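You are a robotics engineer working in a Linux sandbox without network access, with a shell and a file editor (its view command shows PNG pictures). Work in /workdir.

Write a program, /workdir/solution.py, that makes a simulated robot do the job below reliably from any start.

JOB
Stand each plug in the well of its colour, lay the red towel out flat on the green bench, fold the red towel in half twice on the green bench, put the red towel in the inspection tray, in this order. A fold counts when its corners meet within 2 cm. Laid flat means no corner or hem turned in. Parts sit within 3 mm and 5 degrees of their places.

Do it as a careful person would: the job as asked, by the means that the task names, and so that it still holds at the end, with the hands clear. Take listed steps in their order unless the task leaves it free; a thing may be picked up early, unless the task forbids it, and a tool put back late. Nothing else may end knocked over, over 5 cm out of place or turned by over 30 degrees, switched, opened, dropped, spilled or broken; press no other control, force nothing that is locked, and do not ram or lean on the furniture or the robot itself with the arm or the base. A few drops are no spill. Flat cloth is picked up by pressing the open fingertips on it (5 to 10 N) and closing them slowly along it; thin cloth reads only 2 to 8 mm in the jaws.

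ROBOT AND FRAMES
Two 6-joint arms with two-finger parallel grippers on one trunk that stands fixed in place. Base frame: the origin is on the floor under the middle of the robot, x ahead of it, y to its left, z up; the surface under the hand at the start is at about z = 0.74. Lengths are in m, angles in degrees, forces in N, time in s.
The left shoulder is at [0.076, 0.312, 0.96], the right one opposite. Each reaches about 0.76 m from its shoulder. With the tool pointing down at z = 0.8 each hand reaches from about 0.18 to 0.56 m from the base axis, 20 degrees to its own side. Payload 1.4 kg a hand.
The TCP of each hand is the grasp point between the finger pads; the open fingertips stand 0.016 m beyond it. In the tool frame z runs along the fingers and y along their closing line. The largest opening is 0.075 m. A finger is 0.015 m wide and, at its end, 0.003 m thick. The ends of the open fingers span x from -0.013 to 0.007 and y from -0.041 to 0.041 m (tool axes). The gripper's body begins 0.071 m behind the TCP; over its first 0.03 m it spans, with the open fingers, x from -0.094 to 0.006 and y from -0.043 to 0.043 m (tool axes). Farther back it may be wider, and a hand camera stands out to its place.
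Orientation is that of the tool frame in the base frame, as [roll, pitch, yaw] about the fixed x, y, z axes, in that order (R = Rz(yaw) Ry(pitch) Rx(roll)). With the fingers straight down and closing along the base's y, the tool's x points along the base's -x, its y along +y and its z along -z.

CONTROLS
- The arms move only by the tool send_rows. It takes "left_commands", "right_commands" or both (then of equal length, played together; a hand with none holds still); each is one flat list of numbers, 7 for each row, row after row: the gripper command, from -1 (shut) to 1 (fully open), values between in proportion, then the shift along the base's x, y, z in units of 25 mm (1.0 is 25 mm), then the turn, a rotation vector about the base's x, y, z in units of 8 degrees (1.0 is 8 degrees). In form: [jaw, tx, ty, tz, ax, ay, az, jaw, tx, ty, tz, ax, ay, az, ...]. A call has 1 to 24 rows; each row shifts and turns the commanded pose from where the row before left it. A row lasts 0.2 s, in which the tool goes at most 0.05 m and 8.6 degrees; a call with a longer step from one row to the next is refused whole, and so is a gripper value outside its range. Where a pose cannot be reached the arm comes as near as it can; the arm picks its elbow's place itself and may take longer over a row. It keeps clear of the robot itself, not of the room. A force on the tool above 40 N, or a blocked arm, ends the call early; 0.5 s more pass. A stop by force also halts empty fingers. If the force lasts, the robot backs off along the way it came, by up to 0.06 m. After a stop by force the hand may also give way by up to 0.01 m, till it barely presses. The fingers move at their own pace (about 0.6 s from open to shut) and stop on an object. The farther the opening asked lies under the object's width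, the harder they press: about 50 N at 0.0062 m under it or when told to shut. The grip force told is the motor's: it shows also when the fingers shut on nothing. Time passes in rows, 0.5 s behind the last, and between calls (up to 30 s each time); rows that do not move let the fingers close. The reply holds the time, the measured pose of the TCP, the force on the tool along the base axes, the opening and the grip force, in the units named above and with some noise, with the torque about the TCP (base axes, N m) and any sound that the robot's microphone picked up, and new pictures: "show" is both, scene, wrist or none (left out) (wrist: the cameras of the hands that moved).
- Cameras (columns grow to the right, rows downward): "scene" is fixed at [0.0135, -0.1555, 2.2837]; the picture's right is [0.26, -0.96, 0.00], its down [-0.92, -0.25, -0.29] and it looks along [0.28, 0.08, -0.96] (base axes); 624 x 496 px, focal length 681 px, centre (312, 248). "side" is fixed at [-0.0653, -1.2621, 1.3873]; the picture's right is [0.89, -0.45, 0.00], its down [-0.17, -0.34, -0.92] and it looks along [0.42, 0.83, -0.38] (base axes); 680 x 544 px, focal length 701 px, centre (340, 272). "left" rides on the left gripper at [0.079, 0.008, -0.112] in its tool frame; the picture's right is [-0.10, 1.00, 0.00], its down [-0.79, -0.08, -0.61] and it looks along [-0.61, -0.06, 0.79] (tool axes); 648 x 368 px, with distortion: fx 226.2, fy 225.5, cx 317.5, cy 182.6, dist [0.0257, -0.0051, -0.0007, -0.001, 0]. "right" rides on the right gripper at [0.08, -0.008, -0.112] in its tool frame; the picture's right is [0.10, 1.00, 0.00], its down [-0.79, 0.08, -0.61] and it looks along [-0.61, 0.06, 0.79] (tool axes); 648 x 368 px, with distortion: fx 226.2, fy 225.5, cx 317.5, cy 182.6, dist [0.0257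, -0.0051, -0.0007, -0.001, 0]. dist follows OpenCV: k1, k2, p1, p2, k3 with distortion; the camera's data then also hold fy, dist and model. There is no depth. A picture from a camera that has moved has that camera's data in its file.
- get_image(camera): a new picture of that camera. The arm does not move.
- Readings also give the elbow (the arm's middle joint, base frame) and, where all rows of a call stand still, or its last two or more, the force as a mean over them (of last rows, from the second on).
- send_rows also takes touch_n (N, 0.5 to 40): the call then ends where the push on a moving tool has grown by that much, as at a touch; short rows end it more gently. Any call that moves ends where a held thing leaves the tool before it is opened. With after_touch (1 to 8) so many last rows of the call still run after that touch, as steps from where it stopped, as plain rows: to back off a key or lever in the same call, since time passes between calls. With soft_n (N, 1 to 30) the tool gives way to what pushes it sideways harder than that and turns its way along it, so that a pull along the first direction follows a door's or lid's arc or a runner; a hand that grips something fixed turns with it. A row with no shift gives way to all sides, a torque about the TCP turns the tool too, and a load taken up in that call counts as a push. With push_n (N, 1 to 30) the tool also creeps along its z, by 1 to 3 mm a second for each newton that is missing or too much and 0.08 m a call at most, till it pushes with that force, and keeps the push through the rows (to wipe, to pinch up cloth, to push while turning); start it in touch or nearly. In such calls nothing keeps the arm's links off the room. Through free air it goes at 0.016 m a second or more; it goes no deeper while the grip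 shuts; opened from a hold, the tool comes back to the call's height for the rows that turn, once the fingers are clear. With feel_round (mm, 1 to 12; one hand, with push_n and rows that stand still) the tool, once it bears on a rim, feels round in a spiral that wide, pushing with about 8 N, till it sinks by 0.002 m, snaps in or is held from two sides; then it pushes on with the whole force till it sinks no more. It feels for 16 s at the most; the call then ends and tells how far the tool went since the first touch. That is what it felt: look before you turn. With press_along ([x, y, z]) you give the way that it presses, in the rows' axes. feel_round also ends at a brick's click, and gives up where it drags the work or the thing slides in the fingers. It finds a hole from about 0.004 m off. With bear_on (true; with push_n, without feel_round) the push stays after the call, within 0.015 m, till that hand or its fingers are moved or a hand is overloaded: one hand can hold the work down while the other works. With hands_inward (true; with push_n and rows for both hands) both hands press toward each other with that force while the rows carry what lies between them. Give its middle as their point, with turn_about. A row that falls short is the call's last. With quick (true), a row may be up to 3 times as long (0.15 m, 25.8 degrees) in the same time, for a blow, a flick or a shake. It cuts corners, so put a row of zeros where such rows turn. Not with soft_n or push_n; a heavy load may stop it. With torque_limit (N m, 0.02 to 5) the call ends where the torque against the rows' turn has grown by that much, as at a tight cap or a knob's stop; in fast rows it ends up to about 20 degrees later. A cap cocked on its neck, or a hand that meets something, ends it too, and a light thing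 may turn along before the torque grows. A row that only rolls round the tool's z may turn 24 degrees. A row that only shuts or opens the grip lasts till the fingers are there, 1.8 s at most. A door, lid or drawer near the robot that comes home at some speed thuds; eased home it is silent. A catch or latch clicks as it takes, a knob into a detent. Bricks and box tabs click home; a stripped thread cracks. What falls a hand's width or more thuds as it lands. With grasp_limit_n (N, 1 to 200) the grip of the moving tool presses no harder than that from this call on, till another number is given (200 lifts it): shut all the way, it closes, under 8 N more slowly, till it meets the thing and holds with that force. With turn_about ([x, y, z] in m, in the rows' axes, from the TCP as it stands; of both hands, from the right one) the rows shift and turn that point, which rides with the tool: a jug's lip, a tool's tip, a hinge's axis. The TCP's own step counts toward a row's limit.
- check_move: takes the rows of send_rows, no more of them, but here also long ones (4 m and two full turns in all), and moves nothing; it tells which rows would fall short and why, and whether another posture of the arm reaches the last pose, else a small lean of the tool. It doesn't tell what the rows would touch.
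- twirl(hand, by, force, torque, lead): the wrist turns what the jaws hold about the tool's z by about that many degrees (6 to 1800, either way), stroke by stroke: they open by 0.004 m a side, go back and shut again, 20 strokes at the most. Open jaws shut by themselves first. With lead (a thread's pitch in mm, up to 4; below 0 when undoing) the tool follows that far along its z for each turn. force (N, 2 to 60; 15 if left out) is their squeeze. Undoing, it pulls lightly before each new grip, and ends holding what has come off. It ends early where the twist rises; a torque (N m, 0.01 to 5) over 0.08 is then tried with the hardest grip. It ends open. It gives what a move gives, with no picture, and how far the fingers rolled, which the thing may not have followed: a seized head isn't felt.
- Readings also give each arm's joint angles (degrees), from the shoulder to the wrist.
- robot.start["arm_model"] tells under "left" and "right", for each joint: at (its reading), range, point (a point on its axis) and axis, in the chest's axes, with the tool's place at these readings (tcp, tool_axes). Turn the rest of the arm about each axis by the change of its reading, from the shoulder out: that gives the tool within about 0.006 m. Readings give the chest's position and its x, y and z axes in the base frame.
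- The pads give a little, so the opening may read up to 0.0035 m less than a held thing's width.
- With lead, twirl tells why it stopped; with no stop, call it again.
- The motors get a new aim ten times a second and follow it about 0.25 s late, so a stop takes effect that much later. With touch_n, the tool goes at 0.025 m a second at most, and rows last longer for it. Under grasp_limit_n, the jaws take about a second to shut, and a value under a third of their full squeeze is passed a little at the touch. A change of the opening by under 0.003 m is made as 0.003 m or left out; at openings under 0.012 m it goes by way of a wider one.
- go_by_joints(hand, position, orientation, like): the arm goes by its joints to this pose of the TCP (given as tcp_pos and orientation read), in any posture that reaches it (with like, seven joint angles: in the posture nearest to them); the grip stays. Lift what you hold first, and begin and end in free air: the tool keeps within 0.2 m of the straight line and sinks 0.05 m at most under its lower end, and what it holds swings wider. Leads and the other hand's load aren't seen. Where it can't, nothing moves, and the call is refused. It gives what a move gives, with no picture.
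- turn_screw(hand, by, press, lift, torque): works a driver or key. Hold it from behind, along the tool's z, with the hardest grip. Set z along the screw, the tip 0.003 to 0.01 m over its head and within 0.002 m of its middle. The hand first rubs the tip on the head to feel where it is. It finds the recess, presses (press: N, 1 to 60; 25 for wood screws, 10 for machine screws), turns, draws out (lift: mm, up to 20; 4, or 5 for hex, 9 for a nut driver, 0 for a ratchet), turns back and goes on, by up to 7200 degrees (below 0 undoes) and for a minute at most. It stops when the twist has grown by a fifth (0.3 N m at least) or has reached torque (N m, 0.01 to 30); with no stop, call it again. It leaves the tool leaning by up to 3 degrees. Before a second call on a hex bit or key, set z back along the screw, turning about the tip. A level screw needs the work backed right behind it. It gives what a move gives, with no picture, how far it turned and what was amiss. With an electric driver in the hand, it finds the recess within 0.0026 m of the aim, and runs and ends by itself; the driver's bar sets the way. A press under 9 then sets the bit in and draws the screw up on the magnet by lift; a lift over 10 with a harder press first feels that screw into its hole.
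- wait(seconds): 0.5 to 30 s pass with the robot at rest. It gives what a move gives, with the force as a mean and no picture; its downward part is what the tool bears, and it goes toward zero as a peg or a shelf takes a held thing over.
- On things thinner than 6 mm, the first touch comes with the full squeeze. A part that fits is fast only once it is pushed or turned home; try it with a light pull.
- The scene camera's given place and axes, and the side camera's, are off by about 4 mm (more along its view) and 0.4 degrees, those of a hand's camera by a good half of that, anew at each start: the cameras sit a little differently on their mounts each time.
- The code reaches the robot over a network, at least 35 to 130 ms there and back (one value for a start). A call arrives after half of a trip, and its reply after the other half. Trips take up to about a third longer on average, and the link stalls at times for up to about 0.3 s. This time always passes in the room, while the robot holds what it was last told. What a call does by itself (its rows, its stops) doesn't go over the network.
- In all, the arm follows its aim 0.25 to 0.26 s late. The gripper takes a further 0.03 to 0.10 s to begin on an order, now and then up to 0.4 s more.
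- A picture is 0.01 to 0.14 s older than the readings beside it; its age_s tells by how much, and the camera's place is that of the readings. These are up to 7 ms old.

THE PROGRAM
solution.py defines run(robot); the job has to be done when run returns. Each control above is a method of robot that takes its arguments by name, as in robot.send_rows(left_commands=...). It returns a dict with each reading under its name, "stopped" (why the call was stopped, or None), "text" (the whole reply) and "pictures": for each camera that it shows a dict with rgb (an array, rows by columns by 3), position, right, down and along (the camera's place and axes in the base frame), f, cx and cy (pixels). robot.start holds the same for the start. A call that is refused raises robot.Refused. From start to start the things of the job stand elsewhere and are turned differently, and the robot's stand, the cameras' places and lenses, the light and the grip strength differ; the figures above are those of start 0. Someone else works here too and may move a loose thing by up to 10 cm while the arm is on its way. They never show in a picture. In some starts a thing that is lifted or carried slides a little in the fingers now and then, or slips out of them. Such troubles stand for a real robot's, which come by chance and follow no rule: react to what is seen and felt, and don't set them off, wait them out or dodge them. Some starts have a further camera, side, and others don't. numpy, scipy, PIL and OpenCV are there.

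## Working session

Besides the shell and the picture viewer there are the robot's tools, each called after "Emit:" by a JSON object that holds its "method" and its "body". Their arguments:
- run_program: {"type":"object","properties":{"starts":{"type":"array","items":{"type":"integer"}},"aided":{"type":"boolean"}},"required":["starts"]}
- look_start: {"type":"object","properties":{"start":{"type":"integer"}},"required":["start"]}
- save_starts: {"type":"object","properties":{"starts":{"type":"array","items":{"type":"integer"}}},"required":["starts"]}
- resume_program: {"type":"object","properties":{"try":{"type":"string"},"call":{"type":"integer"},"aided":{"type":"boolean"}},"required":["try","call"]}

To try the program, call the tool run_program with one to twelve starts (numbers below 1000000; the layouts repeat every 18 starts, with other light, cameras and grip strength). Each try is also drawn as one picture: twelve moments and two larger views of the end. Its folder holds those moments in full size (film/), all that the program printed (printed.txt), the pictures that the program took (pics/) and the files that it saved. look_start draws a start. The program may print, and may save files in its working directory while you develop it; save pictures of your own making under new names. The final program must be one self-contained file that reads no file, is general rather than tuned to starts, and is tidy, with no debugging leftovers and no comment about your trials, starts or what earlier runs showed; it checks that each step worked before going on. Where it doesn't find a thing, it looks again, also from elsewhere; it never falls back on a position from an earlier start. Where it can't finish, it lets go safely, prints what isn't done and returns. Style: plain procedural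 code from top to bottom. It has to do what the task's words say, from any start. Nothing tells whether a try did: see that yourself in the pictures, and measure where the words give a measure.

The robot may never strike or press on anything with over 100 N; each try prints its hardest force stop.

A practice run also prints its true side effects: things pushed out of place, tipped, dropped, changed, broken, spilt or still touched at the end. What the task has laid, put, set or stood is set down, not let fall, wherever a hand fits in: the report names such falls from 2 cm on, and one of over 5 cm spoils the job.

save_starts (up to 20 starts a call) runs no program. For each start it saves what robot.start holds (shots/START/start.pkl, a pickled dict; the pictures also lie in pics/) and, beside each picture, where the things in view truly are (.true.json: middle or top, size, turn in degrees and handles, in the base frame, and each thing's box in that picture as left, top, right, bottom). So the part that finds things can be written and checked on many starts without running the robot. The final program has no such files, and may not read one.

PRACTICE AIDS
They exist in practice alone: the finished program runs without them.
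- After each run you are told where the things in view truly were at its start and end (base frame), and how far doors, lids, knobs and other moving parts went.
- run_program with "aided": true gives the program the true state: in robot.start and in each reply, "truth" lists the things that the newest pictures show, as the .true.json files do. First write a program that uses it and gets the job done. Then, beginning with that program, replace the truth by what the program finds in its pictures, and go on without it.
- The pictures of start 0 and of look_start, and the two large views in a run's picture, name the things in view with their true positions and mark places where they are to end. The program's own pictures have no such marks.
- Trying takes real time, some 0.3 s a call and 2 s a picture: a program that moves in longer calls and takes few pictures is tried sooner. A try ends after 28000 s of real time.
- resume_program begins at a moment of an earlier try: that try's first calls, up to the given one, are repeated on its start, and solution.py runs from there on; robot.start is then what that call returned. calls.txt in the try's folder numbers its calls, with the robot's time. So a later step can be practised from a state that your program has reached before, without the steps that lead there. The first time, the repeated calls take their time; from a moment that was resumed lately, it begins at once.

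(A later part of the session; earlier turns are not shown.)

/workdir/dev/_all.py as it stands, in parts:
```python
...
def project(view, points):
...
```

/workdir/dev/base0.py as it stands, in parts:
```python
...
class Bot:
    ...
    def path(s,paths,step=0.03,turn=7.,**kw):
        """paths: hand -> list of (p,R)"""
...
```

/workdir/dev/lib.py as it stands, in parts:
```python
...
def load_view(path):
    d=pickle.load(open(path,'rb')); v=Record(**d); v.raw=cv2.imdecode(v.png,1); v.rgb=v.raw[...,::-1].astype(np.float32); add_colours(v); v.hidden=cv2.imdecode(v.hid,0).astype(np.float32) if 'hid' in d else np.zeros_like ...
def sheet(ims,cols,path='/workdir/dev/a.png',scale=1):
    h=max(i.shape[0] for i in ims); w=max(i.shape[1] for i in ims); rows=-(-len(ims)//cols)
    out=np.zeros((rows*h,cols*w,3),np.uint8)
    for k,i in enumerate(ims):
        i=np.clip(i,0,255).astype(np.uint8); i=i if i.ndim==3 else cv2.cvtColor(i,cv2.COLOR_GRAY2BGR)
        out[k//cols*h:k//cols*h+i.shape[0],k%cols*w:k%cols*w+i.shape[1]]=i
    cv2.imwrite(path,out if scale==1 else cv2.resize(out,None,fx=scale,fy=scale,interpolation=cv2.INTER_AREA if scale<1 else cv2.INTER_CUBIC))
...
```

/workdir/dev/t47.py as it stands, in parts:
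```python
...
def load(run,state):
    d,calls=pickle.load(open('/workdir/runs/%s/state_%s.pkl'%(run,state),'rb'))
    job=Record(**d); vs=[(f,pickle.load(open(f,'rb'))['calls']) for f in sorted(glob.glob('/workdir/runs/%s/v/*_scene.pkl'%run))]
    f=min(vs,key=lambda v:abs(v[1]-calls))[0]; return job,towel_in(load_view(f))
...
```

View /workdir/dev/a.png

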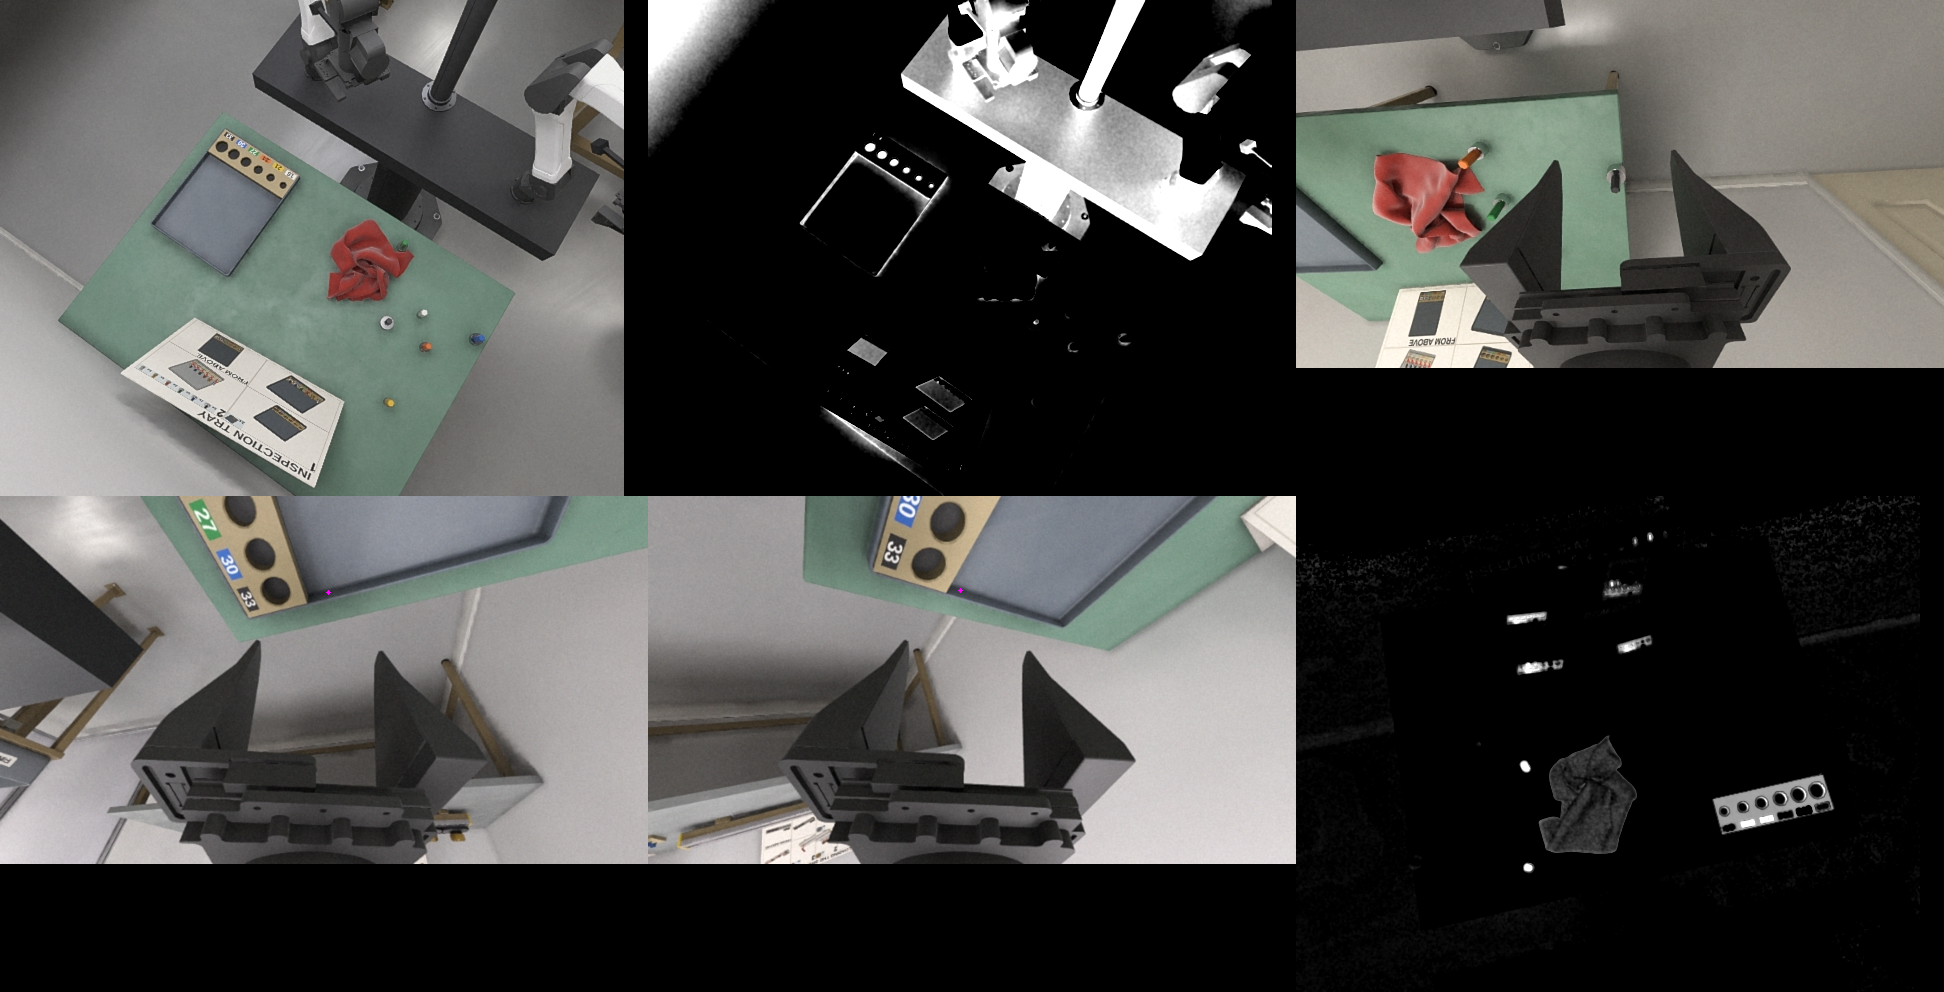

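```bash
cd /workdir && grep -v -E "view |tip |rack |held|calibrated|down " runs/064_start30/notes.txt | cut -c1-170 | sed -n 1,95p; grep -n "def move_towel_aside" -A32 src/*.py | cut -d- -f3- | cut -c1-200
```

```text
[0] VARIANT 1
[33] CHECKPOINT cal call 33 clock 54.2
[38]   plug black None None (array([-0.187,  0.218,  0.028]), 0) None 
[41]   plug black None None (array([-0.187,  0.218,  0.028]), 0) None 
[43]   plug black 0.16 [ 110.402 -268.803   30.105] (array([-0.187,  0.218,  0.028]), 0) 0.0 
[43] PLAN orange left 3.5138 [-0.182  0.357  0.   ] [0. 0. 1.] [-0.249  0.042  0.   ] -0.0
[46]   plug orange 0.97 [-0.684 -0.263 -0.   ] (array([-0.181,  0.359,  0.028]), 0) 0.0 
[50] gripped left [-0.179  0.359  0.045] F [-0.6, 0.8, 1.8] w 0.0147 48.6 
[54] STOP stopped in row 7 (left hand): the force on the tool changed by as much as was asked; the commanded pose now li
[56] PLAN orange right 0.088 [-0.249  0.042  0.   ] [0. 0. 1.] [-0.254 -0.269  0.008] -0.0
[61]   plug orange 0.94 [-0.219 -1.709 -0.   ] (array([-0.25 ,  0.04 ,  0.028]), 0) 0.0 
[70] gripped right [-0.248  0.04   0.045] F [-1.8, -2.0, 0.4] w 0.013 53.5 
[82]   plug orange 0.89 [ 0.108 -0.773 -0.   ] (array([-0.254, -0.268,  0.036]), 0) 0.0 [0.43  0.195 0.   ]
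[82] PLAN white left 3.5213 [-0.273  0.363  0.   ] [0. 0. 1.] [-0.249  0.042  0.   ] -0.0
[85]   plug white 0.92 [ 0.063 -0.751 -0.   ] (array([-0.273,  0.363,  0.028]), 0) 0.0 
[93] gripped left [-0.27   0.363  0.045] F [-0.8, 0.4, 1.8] w 0.0147 48.4 
[97] STOP stopped in row 7 (left hand): the force on the tool changed by as much as was asked; the commanded pose now li
[99] PLAN white right 0.0948 [-0.249  0.042  0.   ] [0. 0. 1.] [-0.254 -0.189  0.008] -0.0
[104]   plug white 0.89 [ 0.691  0.2   -0.   ] (array([-0.249,  0.04 ,  0.028]), 0) 0.0 
[110] gripped right [-0.248  0.041  0.045] F [0.4, -0.2, -0.4] w 0.0138 52.7 
[120]   plug white 0.78 [-0.528 -0.344 -0.   ] (array([-0.254, -0.188,  0.036]), 0) 0.0 [-0.195  0.625  0.   ]
[120] PLAN green left 3.5903 [-0.143  0.286  0.   ] [0. 0. 1.] [-0.249  0.042  0.   ] -0.0
[123]   plug green 0.94 [-0.061  0.465 -0.   ] (array([-0.143,  0.287,  0.028]), 0) 0.0 
[130] gripped left [-0.141  0.287  0.045] F [-2.2, 0.3, 0.6] w 0.013 52.6 
[135] STOP stopped in row 7 (left hand): the force on the tool changed by as much as was asked; the commanded pose now li
[137] PLAN green right 0.1906 [-0.249  0.042  0.   ] [0. 0. 1.] [-0.254 -0.309  0.008] -0.0
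[142]   plug green 0.9 [-0.437 -1.641 -0.   ] (array([-0.249,  0.04 ,  0.028]), 0) 0.0 
[151] gripped right [-0.247  0.04   0.045] F [3.5, 2.0, 1.1] w 0.013 53.0 
[162]   plug green 0.78 [-0.316 -1.164 -0.   ] (array([-0.254, -0.308,  0.036]), 0) 0.0 [ 0.    -0.195  0.   ]
[162] PLAN yellow left 5.6222 [-0.066  0.387  0.   ] [0. 0. 1.] [-0.249  0.002  0.   ] 12.0
[165]   plug yellow 0.99 [-1.796 -0.109 -0.   ] (array([-0.065,  0.39 ,  0.028]), 0) 0.0 
[174] gripped left [-0.067  0.39   0.044] F [1.7, 0.6, -0.6] w 0.013 52.9 
[178] STOP stopped in row 7 (left hand): the force on the tool changed by as much as was asked; the commanded pose now li
[180] PLAN yellow right 2.2006 [-0.249  0.002  0.   ] [0. 0. 1.] [-0.254 -0.229  0.008] 12.0
[186]   plug yellow 0.98 [-0.059 -1.909 -0.   ] (array([-0.247,  0.   ,  0.028]), 0) 0.0 
[192] gripped right [-0.246 -0.002  0.044] F [-0.2, -0.7, -0.1] w 0.0147 47.9 
[205]   plug yellow 0.89 [-0.132 -0.344 -0.   ] (array([-0.254, -0.228,  0.036]), 0) 0.0 [0.195 0.625 0.   ]
[205] PLAN blue left 8.3683 [0.084 0.4   0.   ] [0. 0. 1.] [-0.249 -0.038  0.   ] 46.0
[209]   plug blue 1.0 [-1.692  0.531 -0.   ] (array([0.083, 0.4  , 0.028]), 0) 0.0 
[217] gripped left [0.083 0.401 0.047] F [-3.4, -1.2, 1.6] w 0.015 52.5 
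[224] PLAN blue right 0.1442 [-0.249 -0.038  0.   ] [0. 0. 1.] [-0.254 -0.349  0.008] -0.0
[230]   plug blue 0.91 [ 0.063 -1.781 -0.   ] (array([-0.243, -0.047,  0.028]), 0) 0.0 
[236] gripped right [-0.242 -0.048  0.045] F [2.4, 1.2, 0.1] w 0.013 52.6 
[249]   plug blue 0.95 [-0.311 -0.773 -0.   ] (array([-0.254, -0.348,  0.036]), 0) 0.0 [0.    0.195 0.   ]
[253]   plug black None None (array([-0.187,  0.218,  0.028]), 0) None 
[256]   plug black None None (array([-0.187,  0.218,  0.028]), 0) None 
[258]   plug black 0.12 [ 224.065 -124.972   26.972] (array([-0.187,  0.218,  0.028]), 0) 0.0 
[260]   plug black None None (array([-0.187,  0.218,  0.028]), 0) None 
[263]   plug black 0.11 [ 101.966 -549.16    45.178] (array([-0.187,  0.218,  0.028]), 0) 0.0 
[265]   plug black 0.56 [ -11.631 -611.06     3.242] (array([-0.187,  0.218,  0.028]), 0) 55.3833 
[265] PLAN black right 5.873 [-0.18  -0.406  0.015] [-0.681  0.463  0.568] [-0.249  0.002  0.   ] 25.3833
[268]   plug black None None (array([-0.187,  0.218,  0.028]), 0) None 
[271]   plug black None None (array([-0.187,  0.218,  0.028]), 0) None 
[273]   plug black 0.29 [ -29.655 -617.589  -19.059] (array([-0.187,  0.218,  0.028]), 0) 0.0 
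[275]   plug black 0.23 [  71.12  -588.241   22.12 ] (array([-0.187,  0.218,  0.028]), 0) 84.9869 
[281] corner moved [ 0.007 -0.019  0.   ]
[288] pinched left [-0.177  0.25   0.016] F [5.7, 4.0, 9.9] w 0.0 36.7  [-0.176  0.251 -0.   ]
[292] corner moved None
[296]   plug black None None (array([-0.195,  0.199,  0.028]), 0) None 
[300]   plug black None None (array([-0.195,  0.199,  0.028]), 0) None 
[305]   plug black 0.16 [  1.886  21.553 -17.314] (array([-0.195,  0.199,  0.028]), 0) 94.0 
[309]   plug black None None (array([-0.195,  0.199,  0.028]), 0) None 
[314]   plug black None None (array([-0.195,  0.199,  0.028]), 0) None 
[318]   plug black 0.15 [  38.334 -218.798   61.082] (array([-0.195,  0.199,  0.028]), 0) 0.0 
[320]   plug black None None (array([-0.195,  0.199,  0.028]), 0) None 
[323]   plug black 0.11 [ 118.062 -535.756   38.673] (array([-0.195,  0.199,  0.028]), 0) 0.0 
[325]   plug black 0.54 [  -5.587 -591.282    4.003] (array([-0.195,  0.199,  0.028]), 0) 55.07 
[325] PLAN black right 7.0145 [-0.182 -0.405  0.016] [-0.674  0.467  0.573] [-0.249 -0.038  0.   ] 7.07
[328]   plug black None None (array([-0.195,  0.199,  0.028]), 0) None 
[331]   plug black None None (array([-0.195,  0.199,  0.028]), 0) None 
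[333]   plug black 0.57 [ -63.078 -591.43   -19.107] (array([-0.195,  0.199,  0.028]), 0) 35.6786 
[339] corner moved [-0.001 -0.001  0.   ]
[346] pinched left [-0.269  0.151  0.018] F [-2.7, 1.3, 8.8] w 0.002 38.0  [-0.269  0.152  0.002]
[355] CHECKPOINT plugs call 355 clock 686.1
[356] TOWEL look [-0.151  0.385  0.001 -0.035  0.278  0.004 -0.103  0.314  0.041 -0.091  0.264  0.01 ] open 0.15 top 0.078 gaps [158.  95. 135.  85.  58.  60.]
[357] CHECKPOINT s357 call 357 clock 686.1
[357] DRAG
[360] corner moved [-0.002  0.004  0.   ]
[367] pinched left [-0.135  0.366  0.016] F [-4.7, 2.4, 8.2] w 0.0018 25.8  [-0.135  0.366  0.   ]
[373] TOWEL dragged [-0.158  0.407  0.062 -0.12   0.213  0.001 -0.165 -0.053  0.001 -0.188  0.169  0.001] open 0.33 top 0.062 gaps [207. 464. 248. 270.  81. 223.]
[373]   end [-0.17  -0.048  0.   ] 0.458 0.1922
[376] corner moved [ 0.    -0.005  0.   ]
[383] pinched right [-0.172 -0.03   0.017] F [-0.9, -2.7, 10.2] w 0.0025 33.5  [-0.172 -0.029  0.001]
[396]   taut 9 0.5245 [4.385 4.698]
[397] TOWEL hanging [ 0.005  0.369  0.314  0.023  0.111  0.126  0.012 -0.152  0.32   0.02   0.109  0.105] open 0.16 top 0.322 gaps [320. 521. 334. 327.  21. 338.]
[400] TOWEL laid [-0.316  0.403  0.013 -0.136  0.143  0.009 -0.298 -0.114  0.015 -0.133  0.142  0.002] open 0.38 top 0.032 gaps [316. 517. 319. 304.   8. 305.]
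[400]   tips [-0.317  0.405  0.006] [-0.31  -0.115  0.009]
[406] corner moved [0.001 0.003 0.   ]
[413] pinched left [-0.164  0.109  0.018] F [-0.3, 0.0, 8.2] w 0.002 42.5  [-0.163  0.109  0.002]
[423]   taut 6 0.3203 [4.405 5.587]
[424] TOWEL hanging [ 0.074  0.275  0.061  0.084  0.235  0.386  0.064 -0.069  0.387  0.101 -0.066  0.051] open 0.07 top 0.401 gaps [328. 474. 342. 305. 451. 338.]
[427] TOWEL laid [-0.09   0.278  0.001 -0.294  0.238  0.008 -0.306 -0.064  0.014 -0.027 -0.066  0.004] open 0.76 top 0.059 gaps [208. 405. 350. 302. 405. 279.]
[427]   tips [-0.307  0.236  0.01 ] [-0.309 -0.08   0.009]
[433] TOWEL look [-0.1    0.278  0.001 -0.287  0.242  0.004 -0.296 -0.078  0.008 -0.03  -0.065  0.004] open 0.78 top 0.059 gaps [190. 406. 350. 320. 400. 266.]
[434] CHECKPOINT s434 call 434 clock 833.6
src/74_spread.py:176:def move_towel_aside(job):
    """Lift the towel off whatever it may hide, and set it down elsewhere. Returns where it lay, or None."""
    towel = towel_in(look_at_bench(job))
    hold = towel and plan_drag(job, towel)
    if not hold:
        return None
    spots = [np.array([x, y, 0.0]) for x in (-0.22, -0.08) for y in np.arange(-0.02, 0.37, 0.04)]
    ways = [[upright(job, hold.hand, at_height(spot, height)) for height in (LONGEST_HANG, 0.25, 0.05)]
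            for spot in sorted(spots, key=lambda spot: -min(length(spot - towel.middle), 0.3))]
    keys = next((way for way in ways if all(eased(job, hold.hand, *key) for key in way)), None)
    park(job, other_hand(hold.hand), away=True)
    try:
        if keys and take_corner(job, hold):
            lead(job, {hold.hand: [(at_height(hold.point, 0.12), hold.axes),
                                   upright(job, hold.hand, at_height(towel.middle, LONGEST_HANG))] + keys}, speed=0.12)
    except Slipped:
        pass
    let_go(job)
    return towel.middle
```

```bash
cd /workdir && cat > dev/u4.py <<'E'
import sys; sys.path.insert(0,'/workdir/dev')
from lib import *
ims=[]
for run in ('064_start30','065_start48'):
  for f in sorted(glob.glob('runs/%s/v/*.pkl'%run)):
    d=pickle.load(open(f,'rb'))
    c=d['calls']
    if run[2]=='4' and (33<c<44 or 250<c<259 or 280<c<306 or 338<c<358):
        v=load_view(f); t=[t for t in v.truth if t['name']=='black setting plug']
        p=np.array([-0.19,0.21,0.03]); uv=project(v,p); r=60 if v.name=='scene' else 130
        im=cv2.copyMakeBorder(v.raw,400,400,400,400,0); u=np.clip(uv.astype(int)+400,r,1000)
        im=cv2.resize(im[u[1]-r:u[1]+r,u[0]-r:u[0]+r],(300,300),interpolation=cv2.INTER_CUBIC); cv2.putText(im,'%s %d'%(v.name,c),(5,20),0,0.6,(255,255,0),2); ims.append(im)
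sheet(ims,6)
E
python3 dev/u4.py; cat src/74_spread.py | sed -n 1,175p
```

```text
# ---------------------------------------------------------------- spreading the towel

def between_arms(job):
    return (arm_base(job, "left") + arm_base(job, "right")) / 2


def lay_lane(job, span):
    """The far and the near end of the free way along which a towel of this width is laid out."""
    y = np.clip(between_arms(job)[1], job.rack[1] + TRAY_HALF + 0.055 + span / 2, BENCH_HALF[1] - 0.04 - span / 2)
    xs = np.arange(-BENCH_HALF[0] + 0.035, 0.08, 0.005)
    lines = np.stack(np.meshgrid(xs, y + np.linspace(-0.5, 0.5, 5) * span, 0.07, indexing="ij"), -1).reshape(len(xs), -1, 3)
    gaps = fixed_distance(job, lines).min(1)
    return np.array([xs[gaps > 0.03][-1], y, 0.0]), np.array([xs[gaps > 0.048][0], y, 0.0])


def lay_stops(job, span, margin):
    """The way of the middle between two hands that hang the towel up and lay it out toward the robot, up to a margin
    from the lane's end. Held by a hem it is as deep as it is wide; held across, the wider it is the less deep."""
    depth = min(TOWEL_SIDE - 0.008, 0.12 / span)
    far, near = lay_lane(job, span)
    near[0] += margin
    far[0] = min(far[0], near[0] + max(depth + 0.06, 0.32))
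    down = max(near[0] + 0.03, far[0] - 0.06 - 1.2 * depth)
    return np.array([[x, near[1], z] for x, z in ((far[0], depth + 0.04), (far[0], depth + 0.008), (far[0] - 0.05, depth - 0.022),
                                                 (down, 0.045), (near[0], 0.022), (near[0], 0.006))])


def hang_keys(job, plan):
    """Keys that lift the towel from two holds and bring it to the start of its way, stretched all along."""
    left, right = (hold.point for hold in plan.holds)
    span, line = length((left - right)[:2]), heading(left - right)
    turn, start, end = wrapped(np.pi / 2 - line), (left + right) / 2, lay_stops(job, span, plan.margin)[0]
    keys = {}
    for hold, side in zip(plan.holds, (0.5, -0.5)):
        keys[hold.hand] = [(at_height(hold.point, 0.04), hold.axes)]
        for share in np.linspace(0, 1, 2 + int(abs(turn) / 0.25)):
            middle = at_height(start + share * (end - start), np.interp(share, [0, 0.5], [0.12, end[2]]))
            keys[hold.hand].append(upright(job, hold.hand, middle + side * span * direction(line + share * turn),
                                           plan.yaws[hold.hand] - (1 - share) * turn))
    return keys


def lay_keys(job, plan, span):
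    return {hand: [upright(job, hand, middle + side * span * EY, plan.yaws[hand]) for middle in lay_stops(job, span, plan.margin)[1:]]
            for hand, side in zip(HANDS, (0.5, -0.5))}


def draw_taut(job):
    """Move the hands apart until the cloth between them pulls. Returns the span at which it is just straight."""
    for step in range(24):
        line, span = unit(tip(job, "left") - tip(job, "right")), length(tip(job, "left") - tip(job, "right"))
        pulls = [-side * np.array(job.reply[hand + "_force"]) @ job.frame @ line for hand, side in zip(HANDS, (1, -1))]
        if step and min(pulls) > 4:
            note("  taut", step, span, np.array(pulls))  #DEV
            return span - 0.004
        if span > 0.53 or not send(job, {hand: [[-1, *job.frame @ line * side * 0.1, 0, 0, 0]] * 2 + [[-1, 0, 0, 0, 0, 0, 0]] * 2
                                         for hand, side in zip(HANDS, (1, -1))}):
            break
    raise Trouble("the towel does not pull between the hands")


def lay_out(job, plan):
    """Lift the towel by the two holds of a plan and lay it out. The hands keep hold."""
    lead(job, hang_keys(job, plan), speed=0.12, rest=1)
    keys = lay_keys(job, plan, draw_taut(job))
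    side_shot(job); towel_truth(job, "hanging")  #DEV
    lead(job, keys, speed=0.10, rest=1)
    side_shot(job); towel_truth(job, "laid"); note("  tips", tip(job, "left"), tip(job, "right"))  #DEV


def plan_lay(job, choices, inside=None):
    """The best pair of holds (from a list of left and right ones) to lay the towel out by, and the yaws that they
    then take; or None. The corners of a hem are turned to face the side on which a point inside the towel lies.
    Held otherwise, the towel may fall toward the robot, so it is kept away from the edge of the bench."""
    plans, middle = [], lay_lane(job, 0.3)[1] + 0.15 * EX
    for holds in choices:
        line, span = heading(holds[0].point - holds[1].point), length(holds[0].point - holds[1].point)
        turn, yaws, cost = wrapped(np.pi / 2 - line), {}, 0.0
        for hold, side in zip(holds, (0.5, -0.5)):
            yaws[hold.hand] = hold.yaw + turn
            if inside is not None:
                across = line + np.pi / 2 * np.sign(wrapped(heading(inside - hold.point) - line))
                yaws[hold.hand] += 0.8 * wrapped(across - hold.closing)
            possible = tool_yaw(upright(job, hold.hand, middle + side * span * EY, yaws[hold.hand])[1])
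            cost += hold.cost + 4 * abs(wrapped(possible - yaws[hold.hand]))
        plans.append(Record(cost=cost + turn ** 2, holds=holds, yaws=yaws, span=span, margin=0.085 * (inside is None)))
    for plan in sorted(plans, key=lambda plan: plan.cost)[:12]:
        starts = {hold.hand: (ground_place(hold.point, hold.axes), hold.axes) for hold in plan.holds}
        hang, lay = hang_keys(job, plan), lay_keys(job, plan, plan.span)
        if tip_paths(job, {hand: hang[hand] + lay[hand] for hand in HANDS}, starts):
            return plan
    return None


def plan_hem(job, towel, hem):
    around = surroundings(job)
    return plan_lay(job, [holds for ends in (hem.ends, hem.ends[::-1]) for holds in itertools.product(
        *(corner_holds(job, around, hand, end)[:4] for hand, end in zip(HANDS, ends)))], towel.middle)


def take_and_lay(job, plan):
    if all(take_corner(job, hold) for hold in plan.holds):
        lay_out(job, plan)


def plan_beside(job, kept, corner, inside=None):
    """Plan to lay the towel out by a hold that one hand keeps and by a corner for the other hand."""
    axes = pose(job, kept.hand)[1]
    now = Record(hand=kept.hand, point=tip(job, kept.hand), axes=axes, yaw=tool_yaw(axes), cost=0.0,
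                 closing=kept.closing + tool_yaw(axes) - kept.yaw)
    holds = corner_holds(job, surroundings(job), other_hand(kept.hand), corner)[:6]
    return plan_lay(job, [(now, hold) if kept.hand == "left" else (hold, now) for hold in holds], inside)


def drag_keys(job, hand, hanging):
    """Keys to hang the towel up from one hand and draw it out along the bench toward that hand's side."""
    start, way = (job.rack[1] + 0.21, 1) if hand == "left" else (min(arm_base(job, "left")[1], 0.38), -1)
    travel = min(hanging, start - job.rack[1] - 0.15) if hand == "right" else hanging
    stops = ((0.0, hanging + 0.05), (0.0, hanging), (travel - 0.07, hanging - travel + 0.08), (travel + 0.02, hanging - travel + 0.05))
    return [upright(job, hand, np.array([-0.16, start + way * gone, height])) for gone, height in stops]


def plan_drag(job, towel):
    """The best hold to hang the towel up from one hand, or None."""
    around, holds = surroundings(job), []
    for hand in HANDS:
        keys = drag_keys(job, hand, LONGEST_HANG)
        if all(eased(job, hand, *key) for key in keys):
            effort = 5 * length(keys[0][0] - arm_base(job, hand)) + 20 * keys[-1][0][2]
            holds += [Record(**{**vars(hold), "cost": hold.cost + 1.5 * corner.angle + effort})
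                      for corner in outline_corners(towel) for hold in corner_holds(job, around, hand, corner)[:1]]
    return min(holds, key=lambda hold: hold.cost, default=None)


def drag_out(job, hold):
    """Draw the towel out from one hand: its trailing end is then a corner. Returns a plan to take that too, or None."""
    hanging, plan = LONGEST_HANG, None
    for _ in range(2):
        keys, here = drag_keys(job, hold.hand, hanging), tip(job, hold.hand)
        lead(job, {hold.hand: [(here + 0.10 * EZ, pose(job, hold.hand)[1]), upright(job, hold.hand, at_height(here, hanging - 0.05)), keys[0]]}, rest=4)
        lead(job, {hold.hand: keys[1:]}, speed=0.12, rest=1)
        towel = towel_in(scene_view(job))
        towel_truth(job, "dragged")  #DEV
        if towel is None:
            return None
        end = outermost(towel, unit(at_height(keys[0][0] - keys[-1][0], 0.0)))
        plan, hanging = plan_beside(job, hold, end), length(end.tip - tip(job, hold.hand))
        note("  end", end.tip, hanging, plan and plan.cost)  #DEV
        if hanging > LONGEST_HANG - 0.05 or (plan and plan.cost < 6):
            break
    return plan


def lay_by_ends(job, towel):
    """From any hold, find two corners next to each other and lay the towel out by them. The end that trails from
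    one hand is a corner; what trails from that one and the first hold is a corner next to it."""
    hold = plan_drag(job, towel)
    if hold is None:
        raise Trouble("no edge of the towel can be reached")
    first, second = HANDS.index(hold.hand), HANDS.index(other_hand(hold.hand))
    park(job, HANDS[second], away=True)
    plan = take_corner(job, hold) and drag_out(job, hold)
    if not (plan and take_corner(job, plan.holds[second])):
        return
    lay_out(job, plan)
    let_go(job, [hold.hand])
    park(job, hold.hand, lay_lane(job, 0.4)[1] + np.array([[x, y, 0] for x in (0.18, 0.28, 0.38) for y in (-0.12, 0, 0.12)]))
    towel = towel_in(scene_view(job))
    plan = towel and plan_beside(job, plan.holds[second], outermost(towel, EX), towel.middle)
    if plan and take_corner(job, plan.holds[first], top_first=True):
        lay_out(job, plan)
```

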